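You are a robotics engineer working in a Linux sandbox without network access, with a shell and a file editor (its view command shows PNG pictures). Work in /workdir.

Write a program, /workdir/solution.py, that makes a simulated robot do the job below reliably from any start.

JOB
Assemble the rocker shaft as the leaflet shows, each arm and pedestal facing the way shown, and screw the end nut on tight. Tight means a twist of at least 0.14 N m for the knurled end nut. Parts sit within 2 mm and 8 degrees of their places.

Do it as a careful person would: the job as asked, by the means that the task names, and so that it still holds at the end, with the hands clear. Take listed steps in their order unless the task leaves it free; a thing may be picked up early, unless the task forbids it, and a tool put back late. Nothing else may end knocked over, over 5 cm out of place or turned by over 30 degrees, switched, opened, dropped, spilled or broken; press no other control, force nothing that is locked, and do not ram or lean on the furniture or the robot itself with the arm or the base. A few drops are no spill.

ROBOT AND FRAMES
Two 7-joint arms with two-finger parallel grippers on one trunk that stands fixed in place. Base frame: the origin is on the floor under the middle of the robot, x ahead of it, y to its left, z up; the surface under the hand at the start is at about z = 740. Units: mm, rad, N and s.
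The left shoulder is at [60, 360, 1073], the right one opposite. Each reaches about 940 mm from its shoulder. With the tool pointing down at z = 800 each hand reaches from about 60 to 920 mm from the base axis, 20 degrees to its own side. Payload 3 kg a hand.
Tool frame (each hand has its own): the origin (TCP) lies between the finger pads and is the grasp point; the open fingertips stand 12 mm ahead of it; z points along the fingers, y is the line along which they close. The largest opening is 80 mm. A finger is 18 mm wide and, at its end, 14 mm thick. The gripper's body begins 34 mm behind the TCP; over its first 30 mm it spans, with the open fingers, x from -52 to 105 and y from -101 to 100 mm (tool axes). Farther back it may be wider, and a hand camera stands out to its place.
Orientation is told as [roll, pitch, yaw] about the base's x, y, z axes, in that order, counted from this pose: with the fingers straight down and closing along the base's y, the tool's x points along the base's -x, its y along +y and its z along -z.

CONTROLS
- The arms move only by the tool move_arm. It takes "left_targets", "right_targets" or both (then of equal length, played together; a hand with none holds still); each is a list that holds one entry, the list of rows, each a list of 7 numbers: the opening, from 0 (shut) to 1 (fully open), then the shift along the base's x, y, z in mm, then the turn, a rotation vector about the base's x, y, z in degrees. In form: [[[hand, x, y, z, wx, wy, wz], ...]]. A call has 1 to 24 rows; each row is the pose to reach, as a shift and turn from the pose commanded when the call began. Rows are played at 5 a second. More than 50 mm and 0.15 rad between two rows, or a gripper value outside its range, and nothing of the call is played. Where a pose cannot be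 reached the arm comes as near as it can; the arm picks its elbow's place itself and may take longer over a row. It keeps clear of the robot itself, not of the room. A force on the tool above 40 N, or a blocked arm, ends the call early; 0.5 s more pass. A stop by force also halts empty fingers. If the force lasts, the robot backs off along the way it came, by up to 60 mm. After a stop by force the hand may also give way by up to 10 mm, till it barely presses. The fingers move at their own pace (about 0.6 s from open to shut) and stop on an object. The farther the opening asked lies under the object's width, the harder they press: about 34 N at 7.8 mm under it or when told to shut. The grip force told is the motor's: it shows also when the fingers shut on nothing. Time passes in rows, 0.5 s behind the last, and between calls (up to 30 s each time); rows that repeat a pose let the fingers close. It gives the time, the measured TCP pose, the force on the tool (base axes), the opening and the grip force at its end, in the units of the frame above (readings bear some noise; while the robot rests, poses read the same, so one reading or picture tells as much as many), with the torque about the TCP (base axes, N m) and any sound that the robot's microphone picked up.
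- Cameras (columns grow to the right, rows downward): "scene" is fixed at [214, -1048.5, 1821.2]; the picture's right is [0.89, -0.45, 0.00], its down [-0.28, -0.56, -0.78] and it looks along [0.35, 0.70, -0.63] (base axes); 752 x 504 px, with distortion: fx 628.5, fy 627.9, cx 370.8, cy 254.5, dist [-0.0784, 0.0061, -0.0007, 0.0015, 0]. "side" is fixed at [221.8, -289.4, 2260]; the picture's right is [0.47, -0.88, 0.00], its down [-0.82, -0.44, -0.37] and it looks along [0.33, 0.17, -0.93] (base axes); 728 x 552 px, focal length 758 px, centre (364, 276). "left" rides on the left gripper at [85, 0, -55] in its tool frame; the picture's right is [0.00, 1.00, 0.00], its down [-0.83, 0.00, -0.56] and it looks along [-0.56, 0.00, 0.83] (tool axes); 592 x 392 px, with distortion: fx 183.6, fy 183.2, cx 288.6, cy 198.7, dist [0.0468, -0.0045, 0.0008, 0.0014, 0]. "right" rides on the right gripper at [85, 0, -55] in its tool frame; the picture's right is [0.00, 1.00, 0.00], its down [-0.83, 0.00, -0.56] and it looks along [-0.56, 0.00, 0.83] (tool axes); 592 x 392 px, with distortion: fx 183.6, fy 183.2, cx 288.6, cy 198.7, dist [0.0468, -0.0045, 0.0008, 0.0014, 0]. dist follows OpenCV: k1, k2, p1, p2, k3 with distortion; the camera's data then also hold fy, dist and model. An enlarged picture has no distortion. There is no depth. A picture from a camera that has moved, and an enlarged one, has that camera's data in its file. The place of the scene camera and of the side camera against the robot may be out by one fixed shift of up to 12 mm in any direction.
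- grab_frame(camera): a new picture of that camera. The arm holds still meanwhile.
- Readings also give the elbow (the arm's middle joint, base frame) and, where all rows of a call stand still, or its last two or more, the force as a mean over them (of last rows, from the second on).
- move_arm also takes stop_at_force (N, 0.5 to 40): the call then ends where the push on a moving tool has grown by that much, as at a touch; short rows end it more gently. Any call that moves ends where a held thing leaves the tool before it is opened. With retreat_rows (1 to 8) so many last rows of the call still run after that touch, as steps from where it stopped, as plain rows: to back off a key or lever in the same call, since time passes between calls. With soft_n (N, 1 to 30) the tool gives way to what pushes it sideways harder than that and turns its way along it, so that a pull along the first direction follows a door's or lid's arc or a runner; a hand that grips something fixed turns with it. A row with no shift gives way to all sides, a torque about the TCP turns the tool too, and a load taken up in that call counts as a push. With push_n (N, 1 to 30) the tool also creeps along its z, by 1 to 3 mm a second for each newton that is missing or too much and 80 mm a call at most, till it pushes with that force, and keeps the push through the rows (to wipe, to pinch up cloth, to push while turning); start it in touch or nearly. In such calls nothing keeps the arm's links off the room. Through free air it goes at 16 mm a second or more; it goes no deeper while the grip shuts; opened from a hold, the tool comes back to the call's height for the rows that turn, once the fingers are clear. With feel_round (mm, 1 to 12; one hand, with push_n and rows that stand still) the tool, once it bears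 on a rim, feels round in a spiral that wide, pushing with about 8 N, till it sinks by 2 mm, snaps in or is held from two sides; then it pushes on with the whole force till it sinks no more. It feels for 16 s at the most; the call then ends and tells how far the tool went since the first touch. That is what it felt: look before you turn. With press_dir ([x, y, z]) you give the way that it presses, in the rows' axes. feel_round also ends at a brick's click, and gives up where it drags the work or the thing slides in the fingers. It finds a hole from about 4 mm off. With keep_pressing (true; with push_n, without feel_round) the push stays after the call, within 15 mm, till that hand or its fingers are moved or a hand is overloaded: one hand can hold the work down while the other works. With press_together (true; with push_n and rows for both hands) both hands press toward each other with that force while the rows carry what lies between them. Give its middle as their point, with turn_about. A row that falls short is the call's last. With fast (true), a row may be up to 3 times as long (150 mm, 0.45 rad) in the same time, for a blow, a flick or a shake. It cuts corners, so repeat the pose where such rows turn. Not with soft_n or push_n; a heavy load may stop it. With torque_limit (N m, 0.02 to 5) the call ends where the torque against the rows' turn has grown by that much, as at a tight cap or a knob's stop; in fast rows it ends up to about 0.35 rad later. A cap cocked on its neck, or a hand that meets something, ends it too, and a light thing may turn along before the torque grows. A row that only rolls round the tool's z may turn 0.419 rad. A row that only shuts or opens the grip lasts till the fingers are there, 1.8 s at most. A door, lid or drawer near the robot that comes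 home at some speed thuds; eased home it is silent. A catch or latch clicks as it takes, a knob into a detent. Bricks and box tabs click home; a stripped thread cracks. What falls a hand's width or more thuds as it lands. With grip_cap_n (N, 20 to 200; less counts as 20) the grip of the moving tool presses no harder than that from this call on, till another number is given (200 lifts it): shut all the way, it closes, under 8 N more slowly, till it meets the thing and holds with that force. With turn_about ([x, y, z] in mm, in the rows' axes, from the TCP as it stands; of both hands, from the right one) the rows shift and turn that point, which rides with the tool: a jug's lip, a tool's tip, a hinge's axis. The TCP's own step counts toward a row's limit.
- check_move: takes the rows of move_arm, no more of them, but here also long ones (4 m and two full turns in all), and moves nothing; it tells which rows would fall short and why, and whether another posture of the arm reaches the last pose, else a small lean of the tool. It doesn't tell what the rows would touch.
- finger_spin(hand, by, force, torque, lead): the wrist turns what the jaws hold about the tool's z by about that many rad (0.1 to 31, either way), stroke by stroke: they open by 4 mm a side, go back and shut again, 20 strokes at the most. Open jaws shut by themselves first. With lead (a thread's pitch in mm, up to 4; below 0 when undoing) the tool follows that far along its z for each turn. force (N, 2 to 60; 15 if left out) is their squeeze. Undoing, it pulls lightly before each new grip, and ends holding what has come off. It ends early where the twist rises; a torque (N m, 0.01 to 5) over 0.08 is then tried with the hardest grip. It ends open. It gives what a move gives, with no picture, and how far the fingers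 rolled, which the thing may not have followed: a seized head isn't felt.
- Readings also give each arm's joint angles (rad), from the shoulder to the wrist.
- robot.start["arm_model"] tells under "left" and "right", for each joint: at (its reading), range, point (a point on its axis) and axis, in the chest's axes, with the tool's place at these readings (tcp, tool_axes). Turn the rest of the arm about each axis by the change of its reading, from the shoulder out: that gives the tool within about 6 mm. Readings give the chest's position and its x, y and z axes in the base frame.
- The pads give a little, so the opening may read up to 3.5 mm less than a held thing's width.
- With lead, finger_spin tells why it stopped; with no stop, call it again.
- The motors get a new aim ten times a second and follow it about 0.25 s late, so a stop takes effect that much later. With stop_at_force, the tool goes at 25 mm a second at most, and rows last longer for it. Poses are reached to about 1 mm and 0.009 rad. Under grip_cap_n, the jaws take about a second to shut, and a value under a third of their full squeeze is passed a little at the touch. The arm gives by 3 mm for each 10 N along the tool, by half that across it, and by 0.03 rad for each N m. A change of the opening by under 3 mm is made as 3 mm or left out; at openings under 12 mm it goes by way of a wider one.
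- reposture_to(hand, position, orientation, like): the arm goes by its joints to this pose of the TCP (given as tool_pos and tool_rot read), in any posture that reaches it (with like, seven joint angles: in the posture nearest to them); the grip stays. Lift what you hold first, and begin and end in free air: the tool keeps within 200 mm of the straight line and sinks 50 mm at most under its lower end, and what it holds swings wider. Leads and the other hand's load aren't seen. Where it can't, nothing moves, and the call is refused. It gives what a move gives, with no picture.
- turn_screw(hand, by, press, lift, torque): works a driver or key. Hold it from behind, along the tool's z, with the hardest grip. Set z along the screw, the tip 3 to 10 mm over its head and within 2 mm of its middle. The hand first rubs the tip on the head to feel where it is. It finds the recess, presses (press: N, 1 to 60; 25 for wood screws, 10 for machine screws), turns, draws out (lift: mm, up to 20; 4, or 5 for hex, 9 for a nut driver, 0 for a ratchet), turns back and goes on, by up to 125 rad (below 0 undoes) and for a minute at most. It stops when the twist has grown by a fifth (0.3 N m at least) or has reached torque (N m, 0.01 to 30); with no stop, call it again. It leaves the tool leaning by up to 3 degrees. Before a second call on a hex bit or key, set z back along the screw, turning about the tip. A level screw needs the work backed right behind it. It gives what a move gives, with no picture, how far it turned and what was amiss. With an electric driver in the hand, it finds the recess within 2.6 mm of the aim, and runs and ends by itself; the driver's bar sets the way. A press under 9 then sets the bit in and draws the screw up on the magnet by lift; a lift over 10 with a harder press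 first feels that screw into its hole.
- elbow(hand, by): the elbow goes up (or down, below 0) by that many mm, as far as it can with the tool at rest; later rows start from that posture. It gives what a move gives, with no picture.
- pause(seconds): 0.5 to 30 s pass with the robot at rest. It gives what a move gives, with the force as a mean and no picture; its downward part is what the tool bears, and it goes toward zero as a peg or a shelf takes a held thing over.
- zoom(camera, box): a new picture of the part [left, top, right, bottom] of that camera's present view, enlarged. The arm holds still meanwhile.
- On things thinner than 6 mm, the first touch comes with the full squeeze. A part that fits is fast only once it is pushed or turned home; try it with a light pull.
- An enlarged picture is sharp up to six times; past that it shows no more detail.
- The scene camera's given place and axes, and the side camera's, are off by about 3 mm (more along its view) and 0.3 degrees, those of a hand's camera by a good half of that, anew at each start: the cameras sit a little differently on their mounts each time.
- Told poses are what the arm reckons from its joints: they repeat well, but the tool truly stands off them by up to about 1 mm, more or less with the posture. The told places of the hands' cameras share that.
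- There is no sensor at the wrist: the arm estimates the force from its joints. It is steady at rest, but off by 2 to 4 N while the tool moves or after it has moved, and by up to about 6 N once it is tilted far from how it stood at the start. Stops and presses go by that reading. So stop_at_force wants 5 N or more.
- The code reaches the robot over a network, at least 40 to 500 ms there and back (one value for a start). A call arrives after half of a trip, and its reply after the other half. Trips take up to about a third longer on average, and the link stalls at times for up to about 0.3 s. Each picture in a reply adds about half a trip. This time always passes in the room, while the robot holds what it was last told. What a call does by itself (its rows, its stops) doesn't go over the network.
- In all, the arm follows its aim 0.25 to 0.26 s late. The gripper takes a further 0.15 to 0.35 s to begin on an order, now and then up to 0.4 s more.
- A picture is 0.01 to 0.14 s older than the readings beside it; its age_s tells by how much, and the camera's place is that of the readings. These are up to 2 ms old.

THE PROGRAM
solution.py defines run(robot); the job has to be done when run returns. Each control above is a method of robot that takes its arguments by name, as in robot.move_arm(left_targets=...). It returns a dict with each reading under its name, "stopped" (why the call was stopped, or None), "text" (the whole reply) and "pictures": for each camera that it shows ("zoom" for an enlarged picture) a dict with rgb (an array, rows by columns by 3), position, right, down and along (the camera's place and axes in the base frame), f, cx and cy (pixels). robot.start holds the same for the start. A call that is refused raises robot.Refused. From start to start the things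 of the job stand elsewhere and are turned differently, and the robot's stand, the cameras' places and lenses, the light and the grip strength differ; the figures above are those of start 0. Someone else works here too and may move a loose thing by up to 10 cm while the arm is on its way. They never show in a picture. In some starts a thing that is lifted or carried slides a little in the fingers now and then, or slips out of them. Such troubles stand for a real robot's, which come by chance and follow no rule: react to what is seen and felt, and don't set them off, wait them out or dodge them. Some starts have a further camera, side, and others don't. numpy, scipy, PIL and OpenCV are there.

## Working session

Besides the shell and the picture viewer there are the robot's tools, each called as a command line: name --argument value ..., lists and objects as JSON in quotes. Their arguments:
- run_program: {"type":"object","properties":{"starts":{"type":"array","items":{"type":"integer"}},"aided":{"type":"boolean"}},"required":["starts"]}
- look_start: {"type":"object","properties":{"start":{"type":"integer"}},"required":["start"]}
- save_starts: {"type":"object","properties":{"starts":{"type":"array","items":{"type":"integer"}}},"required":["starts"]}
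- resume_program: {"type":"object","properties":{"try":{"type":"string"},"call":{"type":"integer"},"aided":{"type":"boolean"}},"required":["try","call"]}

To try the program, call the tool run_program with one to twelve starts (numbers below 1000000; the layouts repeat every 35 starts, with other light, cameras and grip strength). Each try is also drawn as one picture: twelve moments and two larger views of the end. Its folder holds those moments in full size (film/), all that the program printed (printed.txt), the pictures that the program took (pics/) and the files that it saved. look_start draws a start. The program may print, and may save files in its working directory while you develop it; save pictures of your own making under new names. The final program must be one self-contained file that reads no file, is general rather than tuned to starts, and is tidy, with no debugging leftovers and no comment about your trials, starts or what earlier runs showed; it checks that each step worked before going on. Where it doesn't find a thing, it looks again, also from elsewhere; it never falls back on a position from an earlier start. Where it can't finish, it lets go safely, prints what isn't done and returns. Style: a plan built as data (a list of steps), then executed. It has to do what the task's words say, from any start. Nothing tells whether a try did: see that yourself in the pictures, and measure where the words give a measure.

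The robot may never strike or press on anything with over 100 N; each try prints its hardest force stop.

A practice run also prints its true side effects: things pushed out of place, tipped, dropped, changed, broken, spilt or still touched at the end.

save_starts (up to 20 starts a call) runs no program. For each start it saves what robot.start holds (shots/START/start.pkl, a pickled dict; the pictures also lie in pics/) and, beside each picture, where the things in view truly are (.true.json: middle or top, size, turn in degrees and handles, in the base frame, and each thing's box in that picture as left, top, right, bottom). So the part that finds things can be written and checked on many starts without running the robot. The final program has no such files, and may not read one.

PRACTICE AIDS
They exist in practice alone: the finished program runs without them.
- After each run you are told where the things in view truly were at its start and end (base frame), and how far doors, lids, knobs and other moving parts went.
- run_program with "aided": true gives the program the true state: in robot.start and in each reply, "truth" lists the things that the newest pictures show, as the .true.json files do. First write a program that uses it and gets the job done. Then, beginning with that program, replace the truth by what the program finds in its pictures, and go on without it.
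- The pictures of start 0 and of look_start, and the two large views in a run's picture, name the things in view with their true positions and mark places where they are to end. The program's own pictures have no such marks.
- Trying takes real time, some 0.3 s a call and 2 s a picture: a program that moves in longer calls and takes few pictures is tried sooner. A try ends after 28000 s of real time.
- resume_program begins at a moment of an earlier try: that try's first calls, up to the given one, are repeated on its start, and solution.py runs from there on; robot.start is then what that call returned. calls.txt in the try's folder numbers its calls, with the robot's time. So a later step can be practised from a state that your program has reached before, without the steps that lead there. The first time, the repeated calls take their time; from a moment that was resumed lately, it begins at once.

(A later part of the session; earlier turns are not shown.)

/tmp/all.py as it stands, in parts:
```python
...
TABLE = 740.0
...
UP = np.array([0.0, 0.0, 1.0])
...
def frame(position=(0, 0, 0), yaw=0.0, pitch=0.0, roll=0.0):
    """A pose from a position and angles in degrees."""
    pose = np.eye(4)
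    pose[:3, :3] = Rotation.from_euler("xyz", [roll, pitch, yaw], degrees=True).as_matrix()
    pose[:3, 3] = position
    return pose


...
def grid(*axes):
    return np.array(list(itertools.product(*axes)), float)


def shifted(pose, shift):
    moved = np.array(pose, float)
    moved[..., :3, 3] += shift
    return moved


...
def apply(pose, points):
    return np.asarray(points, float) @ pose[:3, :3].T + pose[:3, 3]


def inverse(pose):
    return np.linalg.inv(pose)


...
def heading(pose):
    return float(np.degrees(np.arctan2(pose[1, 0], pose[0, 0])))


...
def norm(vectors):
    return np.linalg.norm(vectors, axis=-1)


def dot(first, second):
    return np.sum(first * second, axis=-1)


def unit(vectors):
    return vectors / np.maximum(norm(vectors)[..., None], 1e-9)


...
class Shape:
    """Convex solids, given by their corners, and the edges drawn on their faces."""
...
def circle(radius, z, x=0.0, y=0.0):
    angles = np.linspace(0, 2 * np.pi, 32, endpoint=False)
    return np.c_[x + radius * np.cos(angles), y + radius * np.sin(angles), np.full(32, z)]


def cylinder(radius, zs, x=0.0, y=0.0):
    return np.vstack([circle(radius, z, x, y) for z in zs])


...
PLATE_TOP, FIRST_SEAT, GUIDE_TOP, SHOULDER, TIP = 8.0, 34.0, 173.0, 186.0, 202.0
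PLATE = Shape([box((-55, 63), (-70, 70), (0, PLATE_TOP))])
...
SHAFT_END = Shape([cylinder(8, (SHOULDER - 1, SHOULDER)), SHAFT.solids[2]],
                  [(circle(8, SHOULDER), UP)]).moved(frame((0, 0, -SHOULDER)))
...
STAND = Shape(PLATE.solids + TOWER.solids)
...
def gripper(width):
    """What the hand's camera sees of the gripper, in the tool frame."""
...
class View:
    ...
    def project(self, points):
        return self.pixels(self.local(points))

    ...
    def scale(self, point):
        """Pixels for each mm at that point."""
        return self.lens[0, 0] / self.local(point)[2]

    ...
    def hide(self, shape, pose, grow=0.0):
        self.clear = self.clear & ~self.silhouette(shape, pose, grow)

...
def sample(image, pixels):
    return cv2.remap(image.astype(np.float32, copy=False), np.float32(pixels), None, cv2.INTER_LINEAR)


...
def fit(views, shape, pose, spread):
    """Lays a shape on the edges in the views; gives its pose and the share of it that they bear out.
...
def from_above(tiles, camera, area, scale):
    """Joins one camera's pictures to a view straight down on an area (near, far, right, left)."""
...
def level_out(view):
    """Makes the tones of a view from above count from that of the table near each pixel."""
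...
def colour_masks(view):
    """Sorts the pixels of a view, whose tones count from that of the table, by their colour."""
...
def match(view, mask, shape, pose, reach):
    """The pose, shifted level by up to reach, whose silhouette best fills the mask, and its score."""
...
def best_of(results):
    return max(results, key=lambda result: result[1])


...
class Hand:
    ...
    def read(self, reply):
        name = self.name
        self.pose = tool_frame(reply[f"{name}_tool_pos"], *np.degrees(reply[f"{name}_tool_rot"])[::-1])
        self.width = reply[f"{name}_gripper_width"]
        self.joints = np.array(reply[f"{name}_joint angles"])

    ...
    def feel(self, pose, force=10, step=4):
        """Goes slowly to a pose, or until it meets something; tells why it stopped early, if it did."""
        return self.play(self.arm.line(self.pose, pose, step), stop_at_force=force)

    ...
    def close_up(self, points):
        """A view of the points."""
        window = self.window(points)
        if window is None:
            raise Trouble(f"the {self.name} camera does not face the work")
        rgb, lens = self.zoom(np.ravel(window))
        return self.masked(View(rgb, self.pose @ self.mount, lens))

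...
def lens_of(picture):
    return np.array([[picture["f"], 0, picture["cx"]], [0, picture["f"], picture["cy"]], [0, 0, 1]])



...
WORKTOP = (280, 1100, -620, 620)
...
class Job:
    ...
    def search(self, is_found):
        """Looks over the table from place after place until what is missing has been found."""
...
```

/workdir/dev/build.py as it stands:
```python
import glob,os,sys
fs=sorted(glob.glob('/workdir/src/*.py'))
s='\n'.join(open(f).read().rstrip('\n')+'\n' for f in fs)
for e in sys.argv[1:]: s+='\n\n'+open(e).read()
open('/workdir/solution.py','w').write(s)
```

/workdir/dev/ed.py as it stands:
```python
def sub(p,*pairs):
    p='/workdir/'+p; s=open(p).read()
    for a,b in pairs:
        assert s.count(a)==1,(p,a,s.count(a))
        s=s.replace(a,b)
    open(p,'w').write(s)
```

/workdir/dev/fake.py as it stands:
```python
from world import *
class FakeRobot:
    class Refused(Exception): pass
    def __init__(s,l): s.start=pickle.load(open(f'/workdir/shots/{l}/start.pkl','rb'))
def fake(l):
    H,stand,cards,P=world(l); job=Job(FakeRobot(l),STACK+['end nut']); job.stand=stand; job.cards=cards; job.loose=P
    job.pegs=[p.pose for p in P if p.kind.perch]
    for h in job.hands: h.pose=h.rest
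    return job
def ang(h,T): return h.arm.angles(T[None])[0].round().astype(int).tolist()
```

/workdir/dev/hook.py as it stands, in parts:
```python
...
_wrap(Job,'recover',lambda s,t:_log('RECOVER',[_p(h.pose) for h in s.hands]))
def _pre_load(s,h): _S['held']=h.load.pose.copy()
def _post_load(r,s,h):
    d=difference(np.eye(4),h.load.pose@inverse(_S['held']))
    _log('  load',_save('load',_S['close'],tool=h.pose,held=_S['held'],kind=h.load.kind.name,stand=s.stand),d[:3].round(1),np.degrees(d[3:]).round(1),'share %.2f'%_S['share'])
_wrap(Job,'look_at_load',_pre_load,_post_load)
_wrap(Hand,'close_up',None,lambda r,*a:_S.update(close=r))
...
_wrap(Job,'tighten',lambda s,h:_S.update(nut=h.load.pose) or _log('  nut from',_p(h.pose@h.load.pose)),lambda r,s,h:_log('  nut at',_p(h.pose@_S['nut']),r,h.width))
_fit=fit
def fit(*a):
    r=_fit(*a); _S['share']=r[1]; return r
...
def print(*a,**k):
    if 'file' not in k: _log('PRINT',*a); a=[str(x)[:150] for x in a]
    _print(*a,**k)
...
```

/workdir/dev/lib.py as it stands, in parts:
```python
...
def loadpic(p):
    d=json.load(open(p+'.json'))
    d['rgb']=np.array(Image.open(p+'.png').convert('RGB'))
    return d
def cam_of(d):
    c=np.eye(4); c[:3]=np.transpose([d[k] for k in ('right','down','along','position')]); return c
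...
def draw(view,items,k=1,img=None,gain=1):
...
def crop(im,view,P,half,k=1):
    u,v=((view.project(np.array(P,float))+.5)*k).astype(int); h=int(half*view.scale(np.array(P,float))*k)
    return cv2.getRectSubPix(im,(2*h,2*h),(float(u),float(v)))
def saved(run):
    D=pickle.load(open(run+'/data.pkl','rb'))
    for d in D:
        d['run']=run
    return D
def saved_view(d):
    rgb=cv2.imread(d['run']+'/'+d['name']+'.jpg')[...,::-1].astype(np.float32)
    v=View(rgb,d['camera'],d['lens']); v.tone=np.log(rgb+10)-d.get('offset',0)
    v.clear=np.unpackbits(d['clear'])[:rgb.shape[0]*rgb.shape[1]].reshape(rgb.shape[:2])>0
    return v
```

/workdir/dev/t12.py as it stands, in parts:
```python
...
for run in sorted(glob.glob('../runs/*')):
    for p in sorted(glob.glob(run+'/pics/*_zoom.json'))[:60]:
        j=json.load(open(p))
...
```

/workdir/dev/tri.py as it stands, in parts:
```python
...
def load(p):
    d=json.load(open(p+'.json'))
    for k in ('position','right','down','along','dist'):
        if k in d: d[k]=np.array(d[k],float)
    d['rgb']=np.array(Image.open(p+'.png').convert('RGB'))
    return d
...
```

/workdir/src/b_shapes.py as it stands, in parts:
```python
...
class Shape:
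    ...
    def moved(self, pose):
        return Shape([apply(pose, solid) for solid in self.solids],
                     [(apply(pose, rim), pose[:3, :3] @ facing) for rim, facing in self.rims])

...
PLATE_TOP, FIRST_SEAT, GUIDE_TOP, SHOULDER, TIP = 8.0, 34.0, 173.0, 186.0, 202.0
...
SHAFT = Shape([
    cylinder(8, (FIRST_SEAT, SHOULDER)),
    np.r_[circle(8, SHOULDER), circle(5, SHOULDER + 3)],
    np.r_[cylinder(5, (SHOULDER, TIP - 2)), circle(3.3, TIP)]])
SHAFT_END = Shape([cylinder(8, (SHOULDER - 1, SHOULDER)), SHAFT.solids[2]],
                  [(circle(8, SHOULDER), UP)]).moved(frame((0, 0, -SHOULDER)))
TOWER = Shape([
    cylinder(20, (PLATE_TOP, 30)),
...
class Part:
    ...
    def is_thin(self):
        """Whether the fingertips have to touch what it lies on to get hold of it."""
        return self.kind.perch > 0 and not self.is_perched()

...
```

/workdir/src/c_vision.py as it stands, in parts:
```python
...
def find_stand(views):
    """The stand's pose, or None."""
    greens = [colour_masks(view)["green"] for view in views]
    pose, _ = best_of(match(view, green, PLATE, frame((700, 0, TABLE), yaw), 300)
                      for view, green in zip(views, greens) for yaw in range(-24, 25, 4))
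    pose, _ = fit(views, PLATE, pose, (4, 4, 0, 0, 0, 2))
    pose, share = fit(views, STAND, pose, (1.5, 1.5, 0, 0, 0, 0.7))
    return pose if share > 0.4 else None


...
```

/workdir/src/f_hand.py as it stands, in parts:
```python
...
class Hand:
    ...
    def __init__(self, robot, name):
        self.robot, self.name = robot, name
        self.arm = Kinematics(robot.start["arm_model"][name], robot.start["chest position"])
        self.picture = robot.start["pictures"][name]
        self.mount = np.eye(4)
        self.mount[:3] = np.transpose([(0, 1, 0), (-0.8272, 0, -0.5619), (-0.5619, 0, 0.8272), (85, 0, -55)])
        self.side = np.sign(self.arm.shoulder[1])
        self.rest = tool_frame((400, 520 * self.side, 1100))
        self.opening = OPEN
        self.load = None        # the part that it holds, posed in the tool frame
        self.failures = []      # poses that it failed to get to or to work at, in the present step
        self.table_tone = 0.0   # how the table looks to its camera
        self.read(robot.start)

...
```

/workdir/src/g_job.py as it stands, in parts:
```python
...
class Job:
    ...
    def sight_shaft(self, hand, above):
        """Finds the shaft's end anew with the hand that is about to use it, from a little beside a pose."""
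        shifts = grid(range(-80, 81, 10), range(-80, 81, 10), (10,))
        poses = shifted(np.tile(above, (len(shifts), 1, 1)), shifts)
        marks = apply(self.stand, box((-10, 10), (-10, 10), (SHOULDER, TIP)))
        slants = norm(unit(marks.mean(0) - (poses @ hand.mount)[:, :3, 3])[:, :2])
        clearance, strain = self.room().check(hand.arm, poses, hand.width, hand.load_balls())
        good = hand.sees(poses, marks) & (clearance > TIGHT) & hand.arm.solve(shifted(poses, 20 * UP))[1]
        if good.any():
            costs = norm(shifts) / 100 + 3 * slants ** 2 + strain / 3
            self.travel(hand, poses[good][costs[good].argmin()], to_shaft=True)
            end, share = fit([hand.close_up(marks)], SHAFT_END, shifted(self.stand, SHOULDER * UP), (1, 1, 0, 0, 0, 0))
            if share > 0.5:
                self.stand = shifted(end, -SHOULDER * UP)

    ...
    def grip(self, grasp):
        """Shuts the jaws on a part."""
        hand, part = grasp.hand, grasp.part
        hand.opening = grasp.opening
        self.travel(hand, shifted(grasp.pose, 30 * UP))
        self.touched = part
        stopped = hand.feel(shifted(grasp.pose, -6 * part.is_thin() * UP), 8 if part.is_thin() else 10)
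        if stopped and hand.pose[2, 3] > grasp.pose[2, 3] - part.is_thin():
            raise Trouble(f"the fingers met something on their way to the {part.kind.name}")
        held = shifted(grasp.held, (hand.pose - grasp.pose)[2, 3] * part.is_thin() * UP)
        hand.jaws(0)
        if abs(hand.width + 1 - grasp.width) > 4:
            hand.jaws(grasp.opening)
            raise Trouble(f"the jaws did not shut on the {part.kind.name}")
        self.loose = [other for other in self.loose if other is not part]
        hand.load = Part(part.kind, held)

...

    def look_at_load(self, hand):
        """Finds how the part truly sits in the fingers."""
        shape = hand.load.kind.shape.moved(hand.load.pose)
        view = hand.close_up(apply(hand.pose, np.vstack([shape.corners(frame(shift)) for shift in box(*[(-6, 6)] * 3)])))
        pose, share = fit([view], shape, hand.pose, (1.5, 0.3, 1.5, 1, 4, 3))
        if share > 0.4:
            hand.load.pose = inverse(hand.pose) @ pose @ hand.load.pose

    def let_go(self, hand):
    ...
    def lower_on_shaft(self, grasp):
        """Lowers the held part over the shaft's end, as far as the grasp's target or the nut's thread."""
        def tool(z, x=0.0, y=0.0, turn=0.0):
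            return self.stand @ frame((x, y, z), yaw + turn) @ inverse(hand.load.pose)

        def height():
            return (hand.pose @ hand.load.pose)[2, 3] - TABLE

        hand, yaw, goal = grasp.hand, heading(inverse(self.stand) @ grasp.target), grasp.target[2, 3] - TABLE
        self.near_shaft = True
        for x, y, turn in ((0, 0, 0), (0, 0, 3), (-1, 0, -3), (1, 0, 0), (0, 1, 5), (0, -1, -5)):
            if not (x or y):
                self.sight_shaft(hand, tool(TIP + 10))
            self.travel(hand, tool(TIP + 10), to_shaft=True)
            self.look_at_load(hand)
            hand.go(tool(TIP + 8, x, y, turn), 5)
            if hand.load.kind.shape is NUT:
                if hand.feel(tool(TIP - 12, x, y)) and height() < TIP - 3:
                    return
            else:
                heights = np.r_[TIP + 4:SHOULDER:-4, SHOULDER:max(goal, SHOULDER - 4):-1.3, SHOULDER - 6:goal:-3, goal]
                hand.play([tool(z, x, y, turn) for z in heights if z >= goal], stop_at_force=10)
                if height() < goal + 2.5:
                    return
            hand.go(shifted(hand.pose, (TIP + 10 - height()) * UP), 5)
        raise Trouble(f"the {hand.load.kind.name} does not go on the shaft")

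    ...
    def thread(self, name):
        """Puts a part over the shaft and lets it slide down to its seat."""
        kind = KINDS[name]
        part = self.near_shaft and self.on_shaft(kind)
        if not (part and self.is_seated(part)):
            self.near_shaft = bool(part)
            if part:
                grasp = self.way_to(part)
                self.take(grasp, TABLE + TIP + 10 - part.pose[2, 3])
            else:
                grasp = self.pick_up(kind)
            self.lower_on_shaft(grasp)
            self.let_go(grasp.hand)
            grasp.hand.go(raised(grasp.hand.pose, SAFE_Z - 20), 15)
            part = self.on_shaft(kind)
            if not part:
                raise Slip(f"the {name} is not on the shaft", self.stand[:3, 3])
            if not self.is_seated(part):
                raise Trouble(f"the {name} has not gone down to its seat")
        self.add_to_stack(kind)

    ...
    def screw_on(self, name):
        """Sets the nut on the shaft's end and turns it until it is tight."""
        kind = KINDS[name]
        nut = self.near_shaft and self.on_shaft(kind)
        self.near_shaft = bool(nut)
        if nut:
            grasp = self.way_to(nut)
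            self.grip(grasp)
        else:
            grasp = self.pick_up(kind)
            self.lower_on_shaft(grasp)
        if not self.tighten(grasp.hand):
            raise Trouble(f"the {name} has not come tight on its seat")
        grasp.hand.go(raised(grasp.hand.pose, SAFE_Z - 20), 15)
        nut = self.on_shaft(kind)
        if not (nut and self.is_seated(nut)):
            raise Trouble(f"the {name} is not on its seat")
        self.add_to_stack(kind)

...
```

View /tmp/a.png

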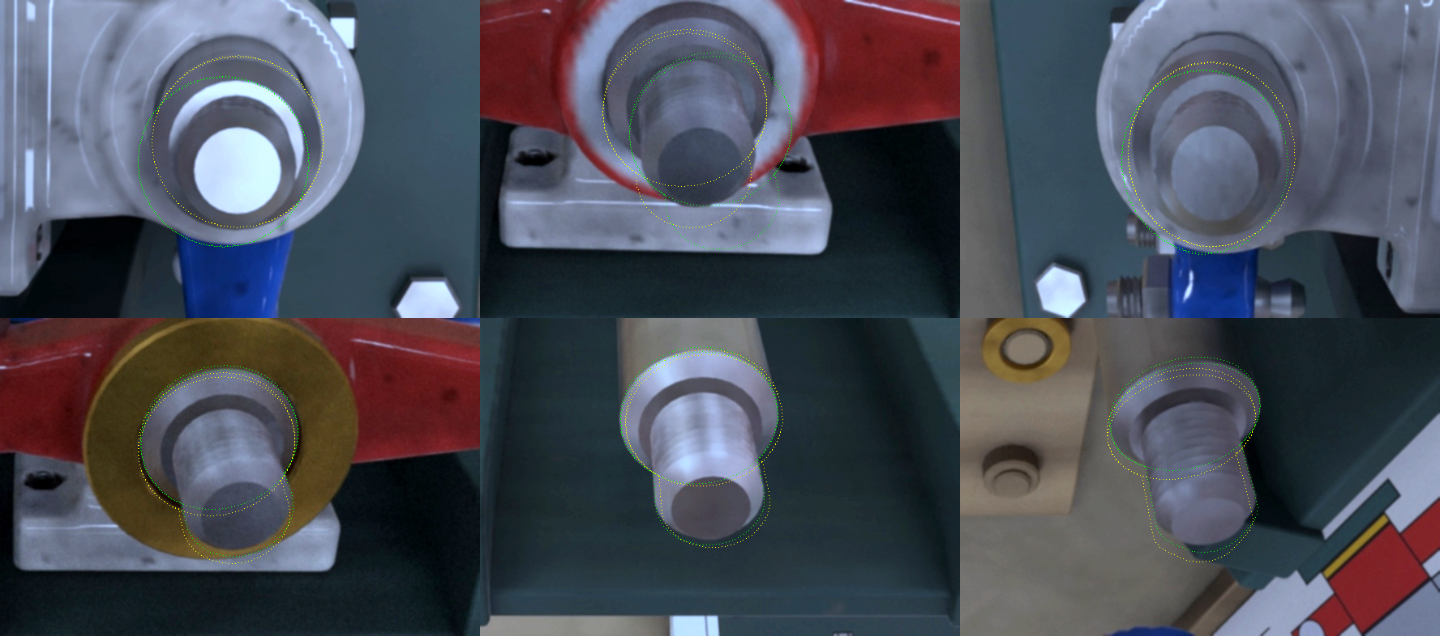

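```bash
cd /workdir/dev && cat > t35.py <<'EOF'
from t18 import *
V=[]
for run in sorted(glob.glob('../runs/019_*')):
    for d in saved(run):
        if 'sight' in d['name']:
            v=saved_view(d); true=frame((*(np.round((d['stand'][:2,3]-20)/50)*50+20),926)); V.append((run[-3:]+d['name'][:4],v,true,shifted(d['stand'],SHOULDER*UP),len(d.get('stack',[]))))
if __name__=='__main__':
    P=[fit([v],SHAFT_END,t,(0.5,0.5,0,0,0,0))[0] for n,v,t,s,_ in V]
    rs=np.arange(2.5,9.01,0.1); zs=np.arange(-3,18.1,0.25); acc=np.zeros((len(zs),len(rs)))
    for (n,v,t,s,_),p in zip(V,P):
        g=cv2.GaussianBlur(v.tone[...,1],(0,0),1.5); gy,gx=np.gradient(g); G=np.dstack([gx,gy])*v.scale(p[:3,3])
        for i,z in enumerate(zs):
            pts=np.array([circle(r,z) for r in rs]); f=v.project(apply(p,pts)); tn=unit(np.roll(f,1,1)-np.roll(f,-1,1)); nn=tn[...,::-1]*(1,-1)
            e=np.abs(dot(sample(G,f),nn)); acc[i]+=(e/(e+0.3)).mean(1)/len(V)
    from scipy.ndimage import maximum_filter
    for i,j in zip(*np.nonzero((acc==maximum_filter(acc,5))&(acc>0.22))): print('z %.2f r %.1f  %.2f'%(zs[i],rs[j],acc[i,j]))
    Image.fromarray(cv2.resize((acc/acc.max()*255).astype(np.uint8)[::-1],None,fx=6,fy=6,interpolation=0)).save('/tmp/a.png')
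EOF
python3 t35.py
```

```text
z -3.00 r 6.1  0.28
z -1.75 r 2.5  0.24
z -0.50 r 4.8  0.35
z -0.25 r 8.0  0.62
z 1.75 r 6.2  0.50
z 3.00 r 5.1  0.44
z 4.00 r 7.3  0.32
z 4.75 r 6.2  0.34
z 5.75 r 5.2  0.35
z 5.75 r 8.3  0.28
z 6.00 r 6.6  0.33
z 6.50 r 2.8  0.22
z 7.00 r 5.2  0.35
z 7.50 r 7.7  0.26
z 8.50 r 8.5  0.27
z 10.50 r 4.4  0.24
z 12.75 r 8.8  0.22
z 13.00 r 5.1  0.51
z 15.00 r 3.6  0.60
z 15.75 r 6.8  0.23
z 16.50 r 4.5  0.27
```

```bash
cd /workdir/dev && cat > t36.py <<'EOF'
from t35 import *
rng=np.random.default_rng(0)
def model(dz,solid=True):
    thread=np.r_[cylinder(5.05,(3,13+dz)),circle(3.6,15+dz)]
    return Shape([thread] if solid else [],[(circle(8,-0.25+dz)[:],UP),(circle(6.2,1.75+dz),UP),(circle(3.6,15+dz),UP)])
def fit2(v,M,s):
    return best_of(fit([v],M,shifted(s,d),(0.7,0.7,0,0,0,0)) for d in ((0,0,0),(1.5,0,0),(-1.5,0,0),(0,1.5,0),(0,-1.5,0)))
for name,M,f in (('old',SHAFT_END,None),('new',model(-0.75),None),('new multi',model(-0.75),fit2)):
    E=[];bad=[]
    for n,v,t,s,_ in V:
        e,sh=f(v,M,shifted(t,np.r_[rng.normal(0,1,2),0])) if f else fit([v],M,shifted(t,np.r_[rng.normal(0,1,2),0]),(1,1,0,0,0,0))
        ray=unit(t[:3,3]-v.camera[:3,3]); u=unit(ray[:2]); d=(e-t)[:2,3]; E.append((d@u,d@[-u[1],u[0]],np.hypot(*ray[:2])/-ray[2],sh))
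        if norm(d)>1.3 or sh<0.6: bad.append((n,d.round(1).tolist(),round(sh,2)))
    E=np.array(E); ok=np.hypot(E[:,0],E[:,1])<1.5
    print(name,'mean',E[ok].mean(0).round(2),'std',E[ok].std(0).round(2),'slope',np.polyfit(E[ok,2],E[ok,0],1).round(2),'share min',np.sort(E[:,3])[:4].round(2),bad)
EOF
python3 t36.py
```

```text
old mean [-0.43  0.13  0.39  0.92] std [0.35 0.39 0.24 0.04] slope [ 0.2  -0.51] share min [0.71 0.73 0.77 0.81] [('140v049', [-0.4, 1.6], 0.86), ('141v010', [-0.9, 1.3], 0.85), ('141v027', [-1.7, 0.5], 0.81), ('141v042', [-1.3, 0.4], 0.82), ('144v028', [-0.6, 1.1], 0.92), ('144v054', [0.9, 1.8], 0.71), ('145v056', [-2.0, 1.1], 0.77), ('145v060', [-2.5, 0.3], 0.85), ('146v046', [0.4, -1.5], 0.73), ('147v015', [-0.8, 1.1], 0.96), ('147v027', [-0.7, 1.1], 0.94)]
new mean [-0.09  0.14  0.41  0.87] std [0.46 0.39 0.27 0.05] slope [ 0.3  -0.21] share min [0.64 0.65 0.67 0.79] [('141v027', [-1.4, 0.3], 0.84), ('142v048', [2.2, 2.0], 0.67), ('144v014', [1.0, -1.0], 0.64), ('145v060', [3.3, 0.8], 0.65)]
new multi mean [-0.12  0.14  0.41  0.88] std [0.45 0.39 0.27 0.04] slope [ 0.4  -0.28] share min [0.78 0.79 0.8  0.8 ] [('141v027', [-1.3, 0.3], 0.84), ('147v027', [-0.6, 1.2], 0.87)]
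```

```bash
cd /workdir/dev && cat > /tmp/p5.py <<'EOF'
import sys; sys.path.insert(0,'/workdir/dev')
from ed import sub
sub('src/b_shapes.py',
('''SHAFT_END = Shape([cylinder(8, (SHOULDER - 1, SHOULDER)), SHAFT.solids[2]],
                  [(circle(8, SHOULDER), UP)]).moved(frame((0, 0, -SHOULDER)))
''','''SHAFT_END = Shape([np.r_[cylinder(5.05, (3, 12.5)), circle(3.6, 14.5)]],    # from the shoulder up
                  [(circle(radius, z), UP) for radius, z in ((8, -0.75), (6.2, 1.25), (3.6, 14.5))])
'''))
sub('src/g_job.py',
('''            end, share = fit([hand.close_up(marks)], SHAFT_END, shifted(self.stand, SHOULDER * UP), (1, 1, 0, 0, 0, 0))
            if share > 0.5:
''','''            view = hand.close_up(marks)
            end, share = best_of(fit([view], SHAFT_END, shifted(self.stand, shift), (0.7, 0.7, 0, 0, 0, 0))
                                 for shift in grid((-1.5, 0, 1.5), (-1.5, 0, 1.5), (SHOULDER,)))
            if share > 0.7:
'''),
('''        held = shifted(grasp.held, (hand.pose - grasp.pose)[2, 3] * part.is_thin() * UP)
''','''        grasp.held = shifted(grasp.held, (hand.pose - grasp.pose)[2, 3] * part.is_thin() * UP)
'''),
('hand.load = Part(part.kind, held)','hand.load = Part(part.kind, grasp.held)'),
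('''    def look_at_load(self, hand):
        """Finds how the part truly sits in the fingers."""
        shape = hand.load.kind.shape.moved(hand.load.pose)
''','''    def look_at_load(self, grasp):
        """Finds how the part truly sits in the fingers."""
        hand, kind = grasp.hand, grasp.part.kind
        shape = kind.shape.moved(grasp.held)
'''),
('''        pose, share = fit([view], shape, hand.pose, (1.5, 0.3, 1.5, 1, 4, 3))
        if share > 0.4:
            hand.load.pose = inverse(hand.pose) @ pose @ hand.load.pose
''','''        spread = (1.5, 0.3, 1.5, 1, 4, 3) if kind.facing else (0.8, 0.3, 1.5, 0.5, 1.2, 0.5)
        pose, share = fit([view], shape, hand.pose, spread)
        if share > 0.4:
            hand.load.pose = inverse(hand.pose) @ pose @ grasp.held
'''),
('self.look_at_load(hand)','self.look_at_load(grasp)'),
('''                if hand.feel(tool(TIP - 12, x, y)) and height() < TIP - 3:
''','''                hand.feel(tool(TIP - 13, x, y))
                if height() < TIP - 4:
'''),
('''            self.near_shaft = bool(part)
''',''),
('''        self.near_shaft = bool(nut)
''',''))
sub('dev/hook.py',
('''def _pre_load(s,h): _S['held']=h.load.pose.copy()
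def _post_load(r,s,h):
''','''def _pre_load(s,g): _S['held']=g.held.copy()
def _post_load(r,s,g):
    h=g.hand
'''),
("'share %.2f'%_S['share'])\n_wrap(Job,'sight_shaft'","'share %.2f'%_S['best'])\n_wrap(Job,'sight_shaft'"),
('''_fit=fit
''','''_best=best_of
def best_of(x):
    r=_best(x); _S['best']=r[1]; return r
_fit=fit
'''))
EOF
python3 /tmp/p5.py; head -40 ../runs/019_start146/calls.txt | cut -c1-130; ls ../runs/019_start146/pics | head -70 | tr '\n' ' '
```

```text
1 1.6 s move_arm
2 3.0 s move_arm
3 3.1 s zoom
4 3.7 s zoom
5 3.8 s zoom
6 4.0 s zoom
7 4.2 s zoom
8 4.3 s zoom
9 4.5 s zoom
10 4.7 s zoom
11 4.8 s zoom
12 5.0 s zoom
13 5.2 s zoom
14 5.4 s zoom
15 5.5 s zoom
16 6.2 s zoom
17 6.7 s zoom
18 6.8 s zoom
19 7.0 s zoom
20 7.2 s zoom
21 7.3 s zoom
22 7.5 s zoom
23 7.7 s zoom
24 7.8 s zoom
25 8.0 s zoom
26 8.2 s zoom
27 8.4 s zoom
28 8.5 s zoom
29 11.2 s move_arm
30 12.7 s move_arm
31 12.8 s zoom
32 13.3 s zoom
33 13.4 s zoom
34 13.6 s zoom
35 13.8 s zoom
36 14.0 s zoom
37 14.1 s zoom
38 14.3 s zoom
39 14.5 s zoom
40 14.7 s zoom
000_left.json 000_left.png 000_right.json 000_right.png 000_scene.json 000_scene.png 000_side.json 000_side.png 003_zoom.json 003_zoom.png 004_zoom.json 004_zoom.png 005_zoom.json 005_zoom.png 006_zoom.json 006_zoom.png 007_zoom.json 007_zoom.png 008_zoom.json 008_zoom.png 009_zoom.json 009_zoom.png 010_zoom.json 010_zoom.png 011_zoom.json 011_zoom.png 012_zoom.json 012_zoom.png 014_zoom.json 014_zoom.png 015_zoom.json 015_zoom.png 016_zoom.json 016_zoom.png 017_zoom.json 017_zoom.png 018_zoom.json 018_zoom.png 019_zoom.json 019_zoom.png 020_zoom.json 020_zoom.png 021_zoom.json 021_zoom.png 022_zoom.json 022_zoom.png 023_zoom.json 023_zoom.png 024_zoom.json 024_zoom.png 025_zoom.json 025_zoom.png 026_zoom.json 026_zoom.png 027_zoom.json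 027_zoom.png 028_zoom.json 028_zoom.png 029_zoom.json 029_zoom.png 033_zoom.json 033_zoom.png 034_zoom.json 034_zoom.png 035_zoom.json 035_zoom.png 036_zoom.json 036_zoom.png 037_zoom.json 037_zoom.png 
```

```bash
cd /workdir/dev && cat > t37.py <<'EOF'
from t18 import *
def survey_views(run):
    fs=sorted(glob.glob(run+'/pics/*_zoom.json'))[:30]; groups=[]
    for f in fs:
        d=loadpic(f[:-5])
        if groups and norm(np.subtract(groups[-1][0]['position'],d['position']))<1: groups[-1].append(d)
        else: groups.append([d])
    views=[]
    for g in groups[:2]:
        cam=cam_of(g[0]); tool=None
        v=from_above([(d['rgb'],lens_of(d)) for d in g[1:]],cam,WORKTOP,1.2)
        mount=np.eye(4); mount[:3]=np.transpose([(0,1,0),(-0.8272,0,-0.5619),(-0.5619,0,0.8272),(85,0,-55)])
        v.hide(gripper(80),cam@inverse(mount),4); v.tone-=np.median(v.tone[v.clear],axis=0); level_out(v); views.append(v)
    return views
if __name__=='__main__':
    for run in sorted(glob.glob('../runs/'+sys.argv[1])):
        views=survey_views(run); greens=[colour_masks(v)['green'] for v in views]
        p0,sc=best_of(match(v,g,PLATE,frame((700,0,TABLE),yaw),300) for v,g in zip(views,greens) for yaw in range(-24,25,4))
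        p1,s1=fit(views,PLATE,p0,(4,4,0,0,0,2)); p2,s2=fit(views,STAND,p1,(1.5,1.5,0,0,0,0.7))
        print(run[-3:],*[(p[:2,3].round(1).tolist(),round(heading(p),1),round(s,2)) for p,s in ((p0,sc),(p1,s1),(p2,s2))])
    ims=[crop(draw(v,[(STAND,p2)],2,gain=1.5),v,p2[:3,3],160,2) for v in views]+[crop(cv2.resize(np.dstack([g*np.uint8(255)]*3),None,fx=2,fy=2),v,p2[:3,3],160,2) for v,g in zip(views,greens)]
    ims=[cv2.resize(i,(400,400)) for i in ims]; Image.fromarray(np.hstack(ims)).save('/tmp/a.png')
EOF
python3 t37.py '01[79]_*'; python3 t37.py 019_start146
```

```text
105 ([773.5, -74.3], 0.0, 0.71) ([772.6, -76.3], 1.2, 0.41) ([771.7, -77.0], 0.9, 0.41)
106 ([771.0, -73.5], 0.0, 0.7) ([774.7, -73.4], -0.2, 0.52) ([772.1, -73.5], -1.2, 0.53)
107 ([721.5, -35.5], 0.0, 0.69) ([719.2, -33.1], -0.0, 0.54) ([718.5, -29.1], -1.3, 0.53)
108 ([772.7, -33.9], 0.0, 0.7) ([772.1, -33.9], -0.4, 0.53) ([775.8, -34.7], -1.4, 0.41)
109 ([673.6, 16.5], 0.0, 0.69) ([675.4, 17.8], -0.0, 0.46) ([672.4, 17.7], 0.4, 0.42)
110 ([675.2, 69.4], 0.0, 0.69) ([673.4, 69.6], 0.2, 0.57) ([673.4, 69.1], -0.2, 0.51)
111 ([721.5, 24.8], 0.0, 0.69) ([720.9, 23.0], 0.3, 0.48) ([719.4, 22.3], -1.4, 0.46)
112 ([670.3, 18.2], 0.0, 0.68) ([672.0, 19.0], 0.2, 0.54) ([669.6, 18.9], 0.1, 0.46)
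113 ([673.6, 120.5], 0.0, 0.71) ([672.4, 120.2], 1.0, 0.49) ([671.0, 118.4], -0.5, 0.46)
114 ([675.2, -76.0], 0.0, 0.68) ([673.1, -77.6], -0.1, 0.51) ([672.5, -81.1], 0.2, 0.55)
115 ([722.3, -24.8], 0.0, 0.69) ([720.9, -27.1], 0.1, 0.65) ([721.4, -26.9], 0.2, 0.54)
116 ([671.1, 76.0], 0.0, 0.7) ([670.0, 75.2], -0.1, 0.53) ([671.0, 75.3], -0.7, 0.46)
140 ([775.1, -77.6], 0.0, 0.71) ([774.5, -78.4], 0.1, 0.63) ([773.9, -78.6], -0.5, 0.57)
141 ([770.2, -77.6], 0.0, 0.71) ([769.3, -78.9], -0.1, 0.63) ([769.6, -78.7], 0.3, 0.56)
142 ([723.1, -28.9], 0.0, 0.69) ([721.6, -28.7], -0.1, 0.58) ([723.0, -30.5], 0.9, 0.47)
143 ([771.8, -30.5], 0.0, 0.7) ([770.4, -29.9], 0.1, 0.51) ([770.4, -29.0], 0.2, 0.53)
144 ([671.9, 22.3], 0.0, 0.68) ([671.6, 20.7], -0.1, 0.53) ([671.5, 21.1], -0.3, 0.45)
145 ([672.8, 72.7], 0.0, 0.69) ([670.5, 71.5], -0.0, 0.6) ([671.1, 71.5], -1.0, 0.51)
146 ([722.3, 18.2], 0.0, 0.7) ([721.4, 17.6], -0.2, 0.56) ([721.3, 18.3], -0.0, 0.5)
147 ([669.5, 23.1], 0.0, 0.68) ([668.0, 21.5], 0.1, 0.52) ([667.8, 20.1], -0.1, 0.44)
146 ([722.3, 18.2], 0.0, 0.7) ([721.4, 17.6], -0.2, 0.56) ([721.3, 18.3], -0.0, 0.5)
```

View /tmp/a.png

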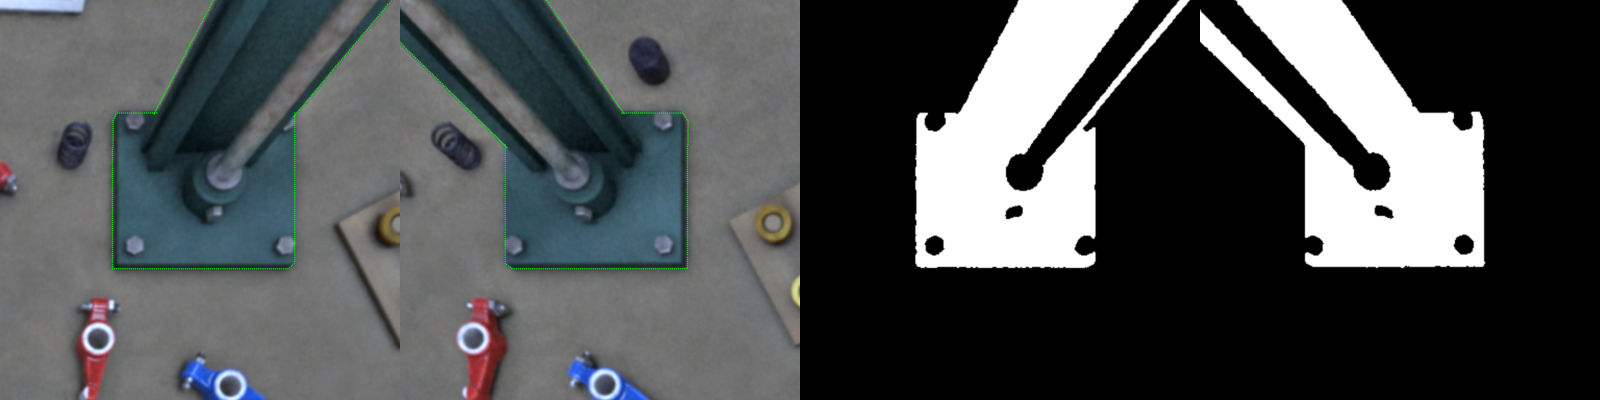

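```bash
cd /workdir/dev && cat > t38.py <<'EOF'
from t18 import *
rng=np.random.default_rng(0)
for run in sorted(glob.glob('../runs/019_*')):
    D=[d for d in saved(run) if d['name'][5:]=='stand'][:2]; V=[saved_view(d) for d in D]
    true=frame((*(np.round((D[0]['stand'][:2,3]-20)/50)*50+20),740)); out=[]
    for k in range(5):
        s=true@frame(np.r_[rng.normal(0,4,2),0],rng.normal(0,1))
        p,sh=fit(V,STAND,s,(3,3,0,0,0,1)); q,sh2=fit(V,STAND,p,(1.5,1.5,0,0,0,1))
        out.append('%s %.1f %.2f|%s %.1f %.2f'%((p-true)[:2,3].round(1),heading(p),sh,(q-true)[:2,3].round(1),heading(q),sh2))
    print(run[-3:],*out,sep='  ')
EOF
python3 t38.py; sed -n 20,45p ../runs/019_start145/log.txt | cut -c1-230
```

```text
140  [ 1.4 -0. ] 0.2 0.55|[ 1.4 -0.1] 0.2 0.55  [ 1.4 -0.1] 0.2 0.56|[ 1.4 -0.2] 0.2 0.56  [ 1.3 -0. ] 0.0 0.56|[ 1.4 -0.1] 0.1 0.56  [ 1.3 -0.1] 0.1 0.56|[ 1.4 -0.2] 0.2 0.56  [ 1.3 -0. ] -0.3 0.55|[ 1.3 -0.1] 0.1 0.56
141  [ 0.5 -0.8] -0.1 0.58|[ 0.5 -0.9] -0.1 0.58  [ 0.5 -0.9] -0.1 0.58|[ 0.5 -0.9] -0.1 0.58  [ 0.6 -0.9] 0.1 0.56|[ 0.5 -0.9] -0.1 0.58  [ 0.5 -0.8] -0.2 0.57|[ 0.5 -0.9] -0.1 0.58  [ 0.5 -0.9] -0.1 0.57|[ 0.5 -0.9] -0.1 0.57
142  [-0.4 -0.8] -0.2 0.66|[-0.4 -0.8] -0.2 0.66  [-0.4 -0.7] -0.1 0.66|[-0.4 -0.8] -0.2 0.66  [-0.4 -0.8] -0.1 0.66|[-0.4 -0.8] -0.2 0.66  [-0.4 -1. ] -0.0 0.66|[-0.4 -0.7] -0.2 0.66  [-0.4 -0.8] -0.1 0.66|[-0.4 -0.8] -0.2 0.67
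143  [0.2 0.3] 0.2 0.65|[0.2 0.1] 0.1 0.65  [0.2 0.1] 0.1 0.64|[0.1 0.2] 0.1 0.64  [0.1 0.1] 0.1 0.64|[0.2 0.2] 0.0 0.64  [0.1 0.1] 0.1 0.65|[0.2 0.1] 0.0 0.64  [0.2 0. ] -0.0 0.64|[0.1 0.2] 0.0 0.65
144  [ 0.1 -0.2] -0.1 0.63|[ 0.1 -0.2] -0.2 0.63  [ 0.  -0.2] -0.2 0.63|[ 0.1 -0.2] -0.2 0.63  [ 0.1 -0.1] -0.2 0.63|[ 0.  -0.2] -0.2 0.64  [ 0.  -0.2] -0.1 0.63|[ 0.  -0.1] -0.2 0.63  [ 0.1 -0.2] -0.1 0.63|[ 0.  -0.2] -0.2 0.63
145  [-0.1  0.5] 0.4 0.60|[-0.1  0.5] 0.3 0.60  [-0.1  0.6] 0.4 0.60|[-0.1  0.5] 0.3 0.60  [-0.1  0.6] 0.3 0.60|[-0.1  0.6] 0.3 0.60  [-0.1  0.5] 0.4 0.60|[-0.1  0.5] 0.4 0.60  [-0.1  0.5] 0.4 0.59|[-0.1  0.5] 0.4 0.60
146  [-0.5 -0.9] -0.2 0.61|[-0.5 -0.8] -0.1 0.61  [-0.6 -0.6] 0.1 0.60|[-0.5 -0.9] -0.1 0.61  [-0.4 -0.8] -0.4 0.61|[-0.6 -0.6] 0.0 0.61  [-0.6 -0.5] 0.1 0.60|[-0.6 -0.7] -0.0 0.61  [-0.6 -0.7] 0.1 0.60|[-0.6 -0.4] 0.1 0.60
147  [-0.1  0.2] -0.2 0.60|[-0.1  0.2] -0.3 0.61  [-0.1  0.3] -0.3 0.60|[-0.1  0.2] -0.3 0.59  [-0.1  0.2] -0.2 0.60|[-0.1  0.2] -0.3 0.60  [-0.1  0.1] -0.2 0.60|[-0.1  0.2] -0.3 0.60  [-0.1  0.2] -0.2 0.60|[-0.1  0.2] -0.3 0.60
  81 c88   width 25.4
  94 c93    stop: move_arm stopped in row 8 (left hand): the force on the tool changed by as much as was asked; the c ('l', [500.1, -0.4, 756.2], [-0.3, 0.7, 0.1])
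  94 c93   let go (500.1,-0.4,756.2|-8,-0,-0) (500.2,-0.4,740.2|64,0,-0) F [-0.3, 0.7, 0.1]
 122 c102   saw v010_top pedestal(748.9,95.8,740.0|65,-0,-0)err(0.3,0.0,-0|0)
 122 c102 SLIDE pedestal left (767.1,52.7,789.6|-159,-20,20) [23.  6.  0.] cost 9.7 clear 14
 149 c105    reposture_to []
 153 c107    stop: move_arm stopped in row 6 (left hand): the force on the tool changed by as much as was asked; the c ('l', [767.5, 53.1, 789.6], [-0.7, -0.3, 0.0])
 157 c109 PRINT make_room - the left hand has no clear route
 157 c109 RECOVER ['(790.6,58.5,802.7|-159,-20,20)', '(399.8,-520.8,1100.4|-0,-0,0)']
 167 c111 stand (670.0,70.5,740.0|0,-0,-0) cards ['(796.2,392.5,740.0|-6,29,0)', '(846.4,-194.5,740.0|-1,21,0)'] 12
 187 c113    reposture_to []
 189 c118   saw v011_top pedestal(825.2,107.9,740.0|-19,0,0)err(0.7,1.3,0|-0)
 189 c118 SLIDE pedestal left (831.8,68.0,790.0|-156,-4,21) [-58.  16.   0.] cost 16.9 clear 5
 207 c122    stop: move_arm stopped in row 6 (left hand): the force on the tool changed by as much as was asked; the c ('l', [832.3, 67.9, 793.8], [0.1, -0.8, 0.1])
 228 c131   saw v012_top pedestal(786.0,118.3,740.0|-21,0,0)err(0.5,0.6,-0|-1)
 228 c131 SLIDE pedestal left (799.8,72.7,787.9|-159,-10,18) [-23.   6.   0.] cost 11.8 clear 17
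 246 c134    stop: move_arm stopped in row 7 (left hand): the force on the tool changed by as much as was asked; the c ('l', [800.1, 72.4, 789.5], [0.7, -1.2, -1.1])
 270 c139    reposture_to []
 272 c144   saw v013_top pedestal(756.1,107.0,740.0|90,-0,-0)err(0.1,0.0,-0|0)
 272 c144 TAKE pedestal left (758.3,116.4,760.9|-171,-18,7) open 60.0 cost 9.6 to (537.3,209.2,760.9|-141,-18,0)
 295 c148    reposture_to []
 301 c151   width 44.3
 312 c155    stop: move_arm stopped in row 8 (left hand): the force on the tool changed by as much as was asked; the c ('l', [537.4, 209.1, 763.9], [0.1, 0.6, -1.6])
 312 c155   let go (537.4,209.1,763.9|-141,-18,0) (540.1,199.9,743.0|120,0,0) F [0.1, 0.6, -1.6]
 324 c164   saw v014_top washer(692.0,-100.2,755.0|0,0,-0)err(1.0,-0.2,0|0)
 324 c164 TAKE washer left (692.0,-100.2,763.0|-120,0,0) open 44.0 cost 5.2 to (670.0,70.5,916.0|0,-0,-0)
```

```bash
cd /workdir/dev && python3 - <<'EOF'
import sys; sys.path.insert(0,'/workdir/dev')
from ed import sub
sub('src/c_vision.py',
('''    greens = [colour_masks(view)["green"] for view in views]
    pose, _ = best_of(match(view, green, PLATE, frame((700, 0, TABLE), yaw), 300)
                      for view, green in zip(views, greens) for yaw in range(-24, 25, 4))
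    pose, _ = fit(views, PLATE, pose, (4, 4, 0, 0, 0, 2))
    pose, share = fit(views, STAND, pose, (1.5, 1.5, 0, 0, 0, 0.7))
    return pose if share > 0.4 else None
''','''    greens = [colour_masks(view)["green"] for view in views]
    pose, score = best_of(match(view, green, PLATE, frame((700, 0, TABLE), yaw), 300)
                          for view, green in zip(views, greens) for yaw in range(-24, 25, 4))
    return fit(views, PLATE, pose, (4, 4, 0, 0, 0, 2))[0] if score > 0.5 else None
'''))
EOF
grep -n "pedestal" ../runs/019_start147/log.txt | cut -c1-260 | tail -16; python3 - <<'EOF'
import cv2,glob,numpy as np,re
ims=[]
for r in ('147','146'):
    L=open(f'/workdir/runs/019_start{r}/log.txt').read().split('\n'); kind=None; last=None
    for l in L:
        if 'TAKE' in l: kind='pedestal' in l
        m=re.search(r'load (\S+)',l)
        if m and kind: last=m.group(1)
    ims.append(cv2.imread(f'/workdir/runs/019_start{r}/{last}.jpg'))
ims=[cv2.resize(i,(740,490)) for i in ims]
cv2.imwrite('/tmp/a.png',(np.hstack(ims)*1.3).clip(0,255).astype(np.uint8))
EOF
```

```text
1:   3 c28   saw v001_top red arm(651.6,342.6,740.0|165,0,0)err(-0.9,0.9,0|0) red arm(705.0,221.0,740.0|62,-0,0)err(-1.6,-0.1,-0|-1) blue arm(609.5,153.6,740.0|17,-0,-0)err(-1.5,1.0,0|0) blue arm(430.1,141.1,740.0|160,0,0)err(-1.1,0.4,0|1) washer(754.9,-199.9,
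2:   3 c28   saw v002_top red arm(704.2,221.5,740.0|65,0,-0) red arm(650.6,343.9,740.0|165,-0,-0) blue arm(609.2,153.7,740.0|18,-0,0) blue arm(429.8,141.2,740.0|161,-0,-0) washer(757.4,-200.8,755.0|-0,0,0) washer(726.4,-145.0,755.0|0,0,-0) washer(704.9,-230.1,
30: 149 c112   saw v014_top pedestal(549.5,149.1,740.0|-178,0,-0)err(0.5,-0.1,-0|0)
31: 149 c112 TAKE pedestal left (550.8,149.2,758.9|-178,-9,0) open 44.0 cost 5.7 to (669.2,20.9,926.9|-0,-9,-0)
38: 188 c133   seat v017_stand pedestal dz 0.2 turn -1 tilt 0
85: 416 c273   saw v036_top blue arm(537.8,81.4,740.0|-13,-0,0)err(-0.8,1.0,-0|1) pedestal(584.4,-13.9,740.0|-124,-0,0)err(-0.2,0.6,-0|1) end nut(696.5,135.3,740.0|0,-0,0)err(0.5,0.3,-0|-0)
95: 463 c305   saw v041_top pedestal(584.1,-14.1,740.0|-125,0,-0)err(-0.5,0.3,-0|0)
96: 463 c305 TAKE pedestal right (579.5,-20.7,759.0|-26,0,0) open 60.0 cost 9.1 to (678.1,19.9,931.0|99,0,-0)
99: 473 c310 PRINT thread pedestal - the pedestal slipped from the fingers
103: 480 c320   saw v042_top washer(675.0,-174.5,755.0|-0,0,0)err(-0.0,0.5,-0|-0) pedestal(588.8,-52.8,740.0|161,0,-0)err(15.4,-5.4,-0|-180) end nut(696.3,135.3,740.0|0,-0,0)err(0.3,0.3,-0|-0)
110: 521 c344   saw v044_top washer(674.9,-174.9,755.0|-0,0,0)err(-0.1,0.1,-0|-0) pedestal(513.7,-70.3,740.0|165,0,0)err(15.5,-4.4,-0|-180)
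113: 542 c355   saw v045_top pedestal(514.5,-69.8,740.0|165,0,-0)err(16.2,-3.8,-0|-180)
114: 542 c355 TAKE pedestal left (514.5,-69.8,759.0|165,0,0) open 44.0 cost 4.9 to (670.1,20.0,927.0|-0,-0,-0)
120: 582 c376   seat v048_stand pedestal dz 0.4 turn -1 tilt 0
```

View /tmp/a.png

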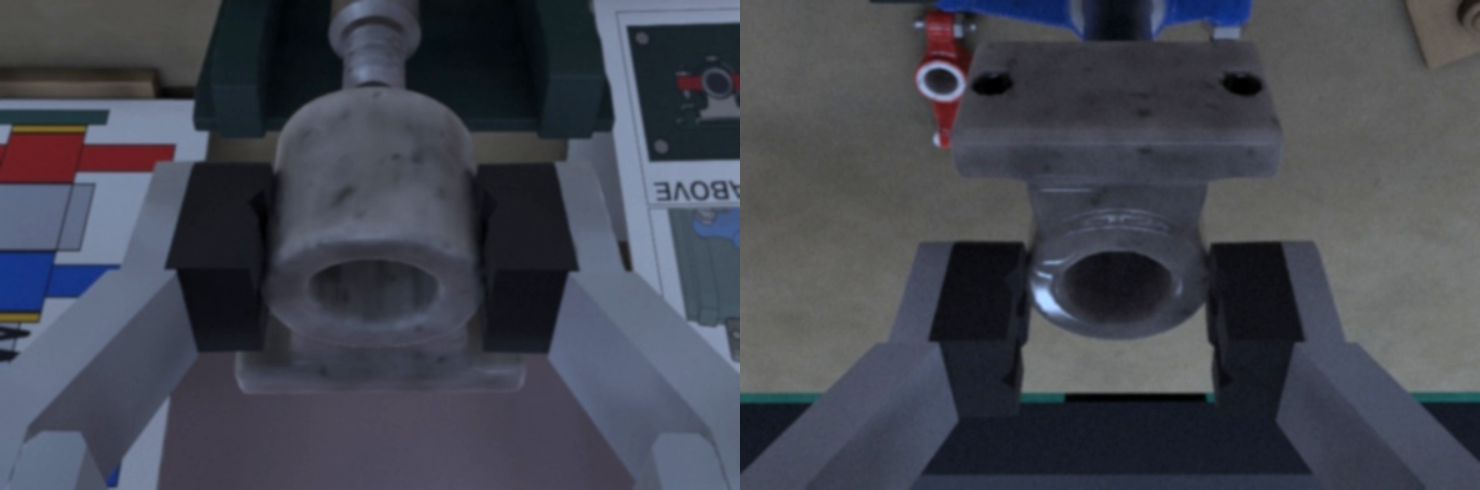

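```bash
cd /workdir && python3 dev/build.py dev/hook.py && cd dev && OMP_NUM_THREADS=1 python3 sim.py 1 7
```

```text
L1/0 ok aside 0 slides [] troubles 0 worst -1 calls 224 cpu 10
L7/0 ok aside 1 slides [] troubles 0 worst 9 calls 240 cpu 10
```

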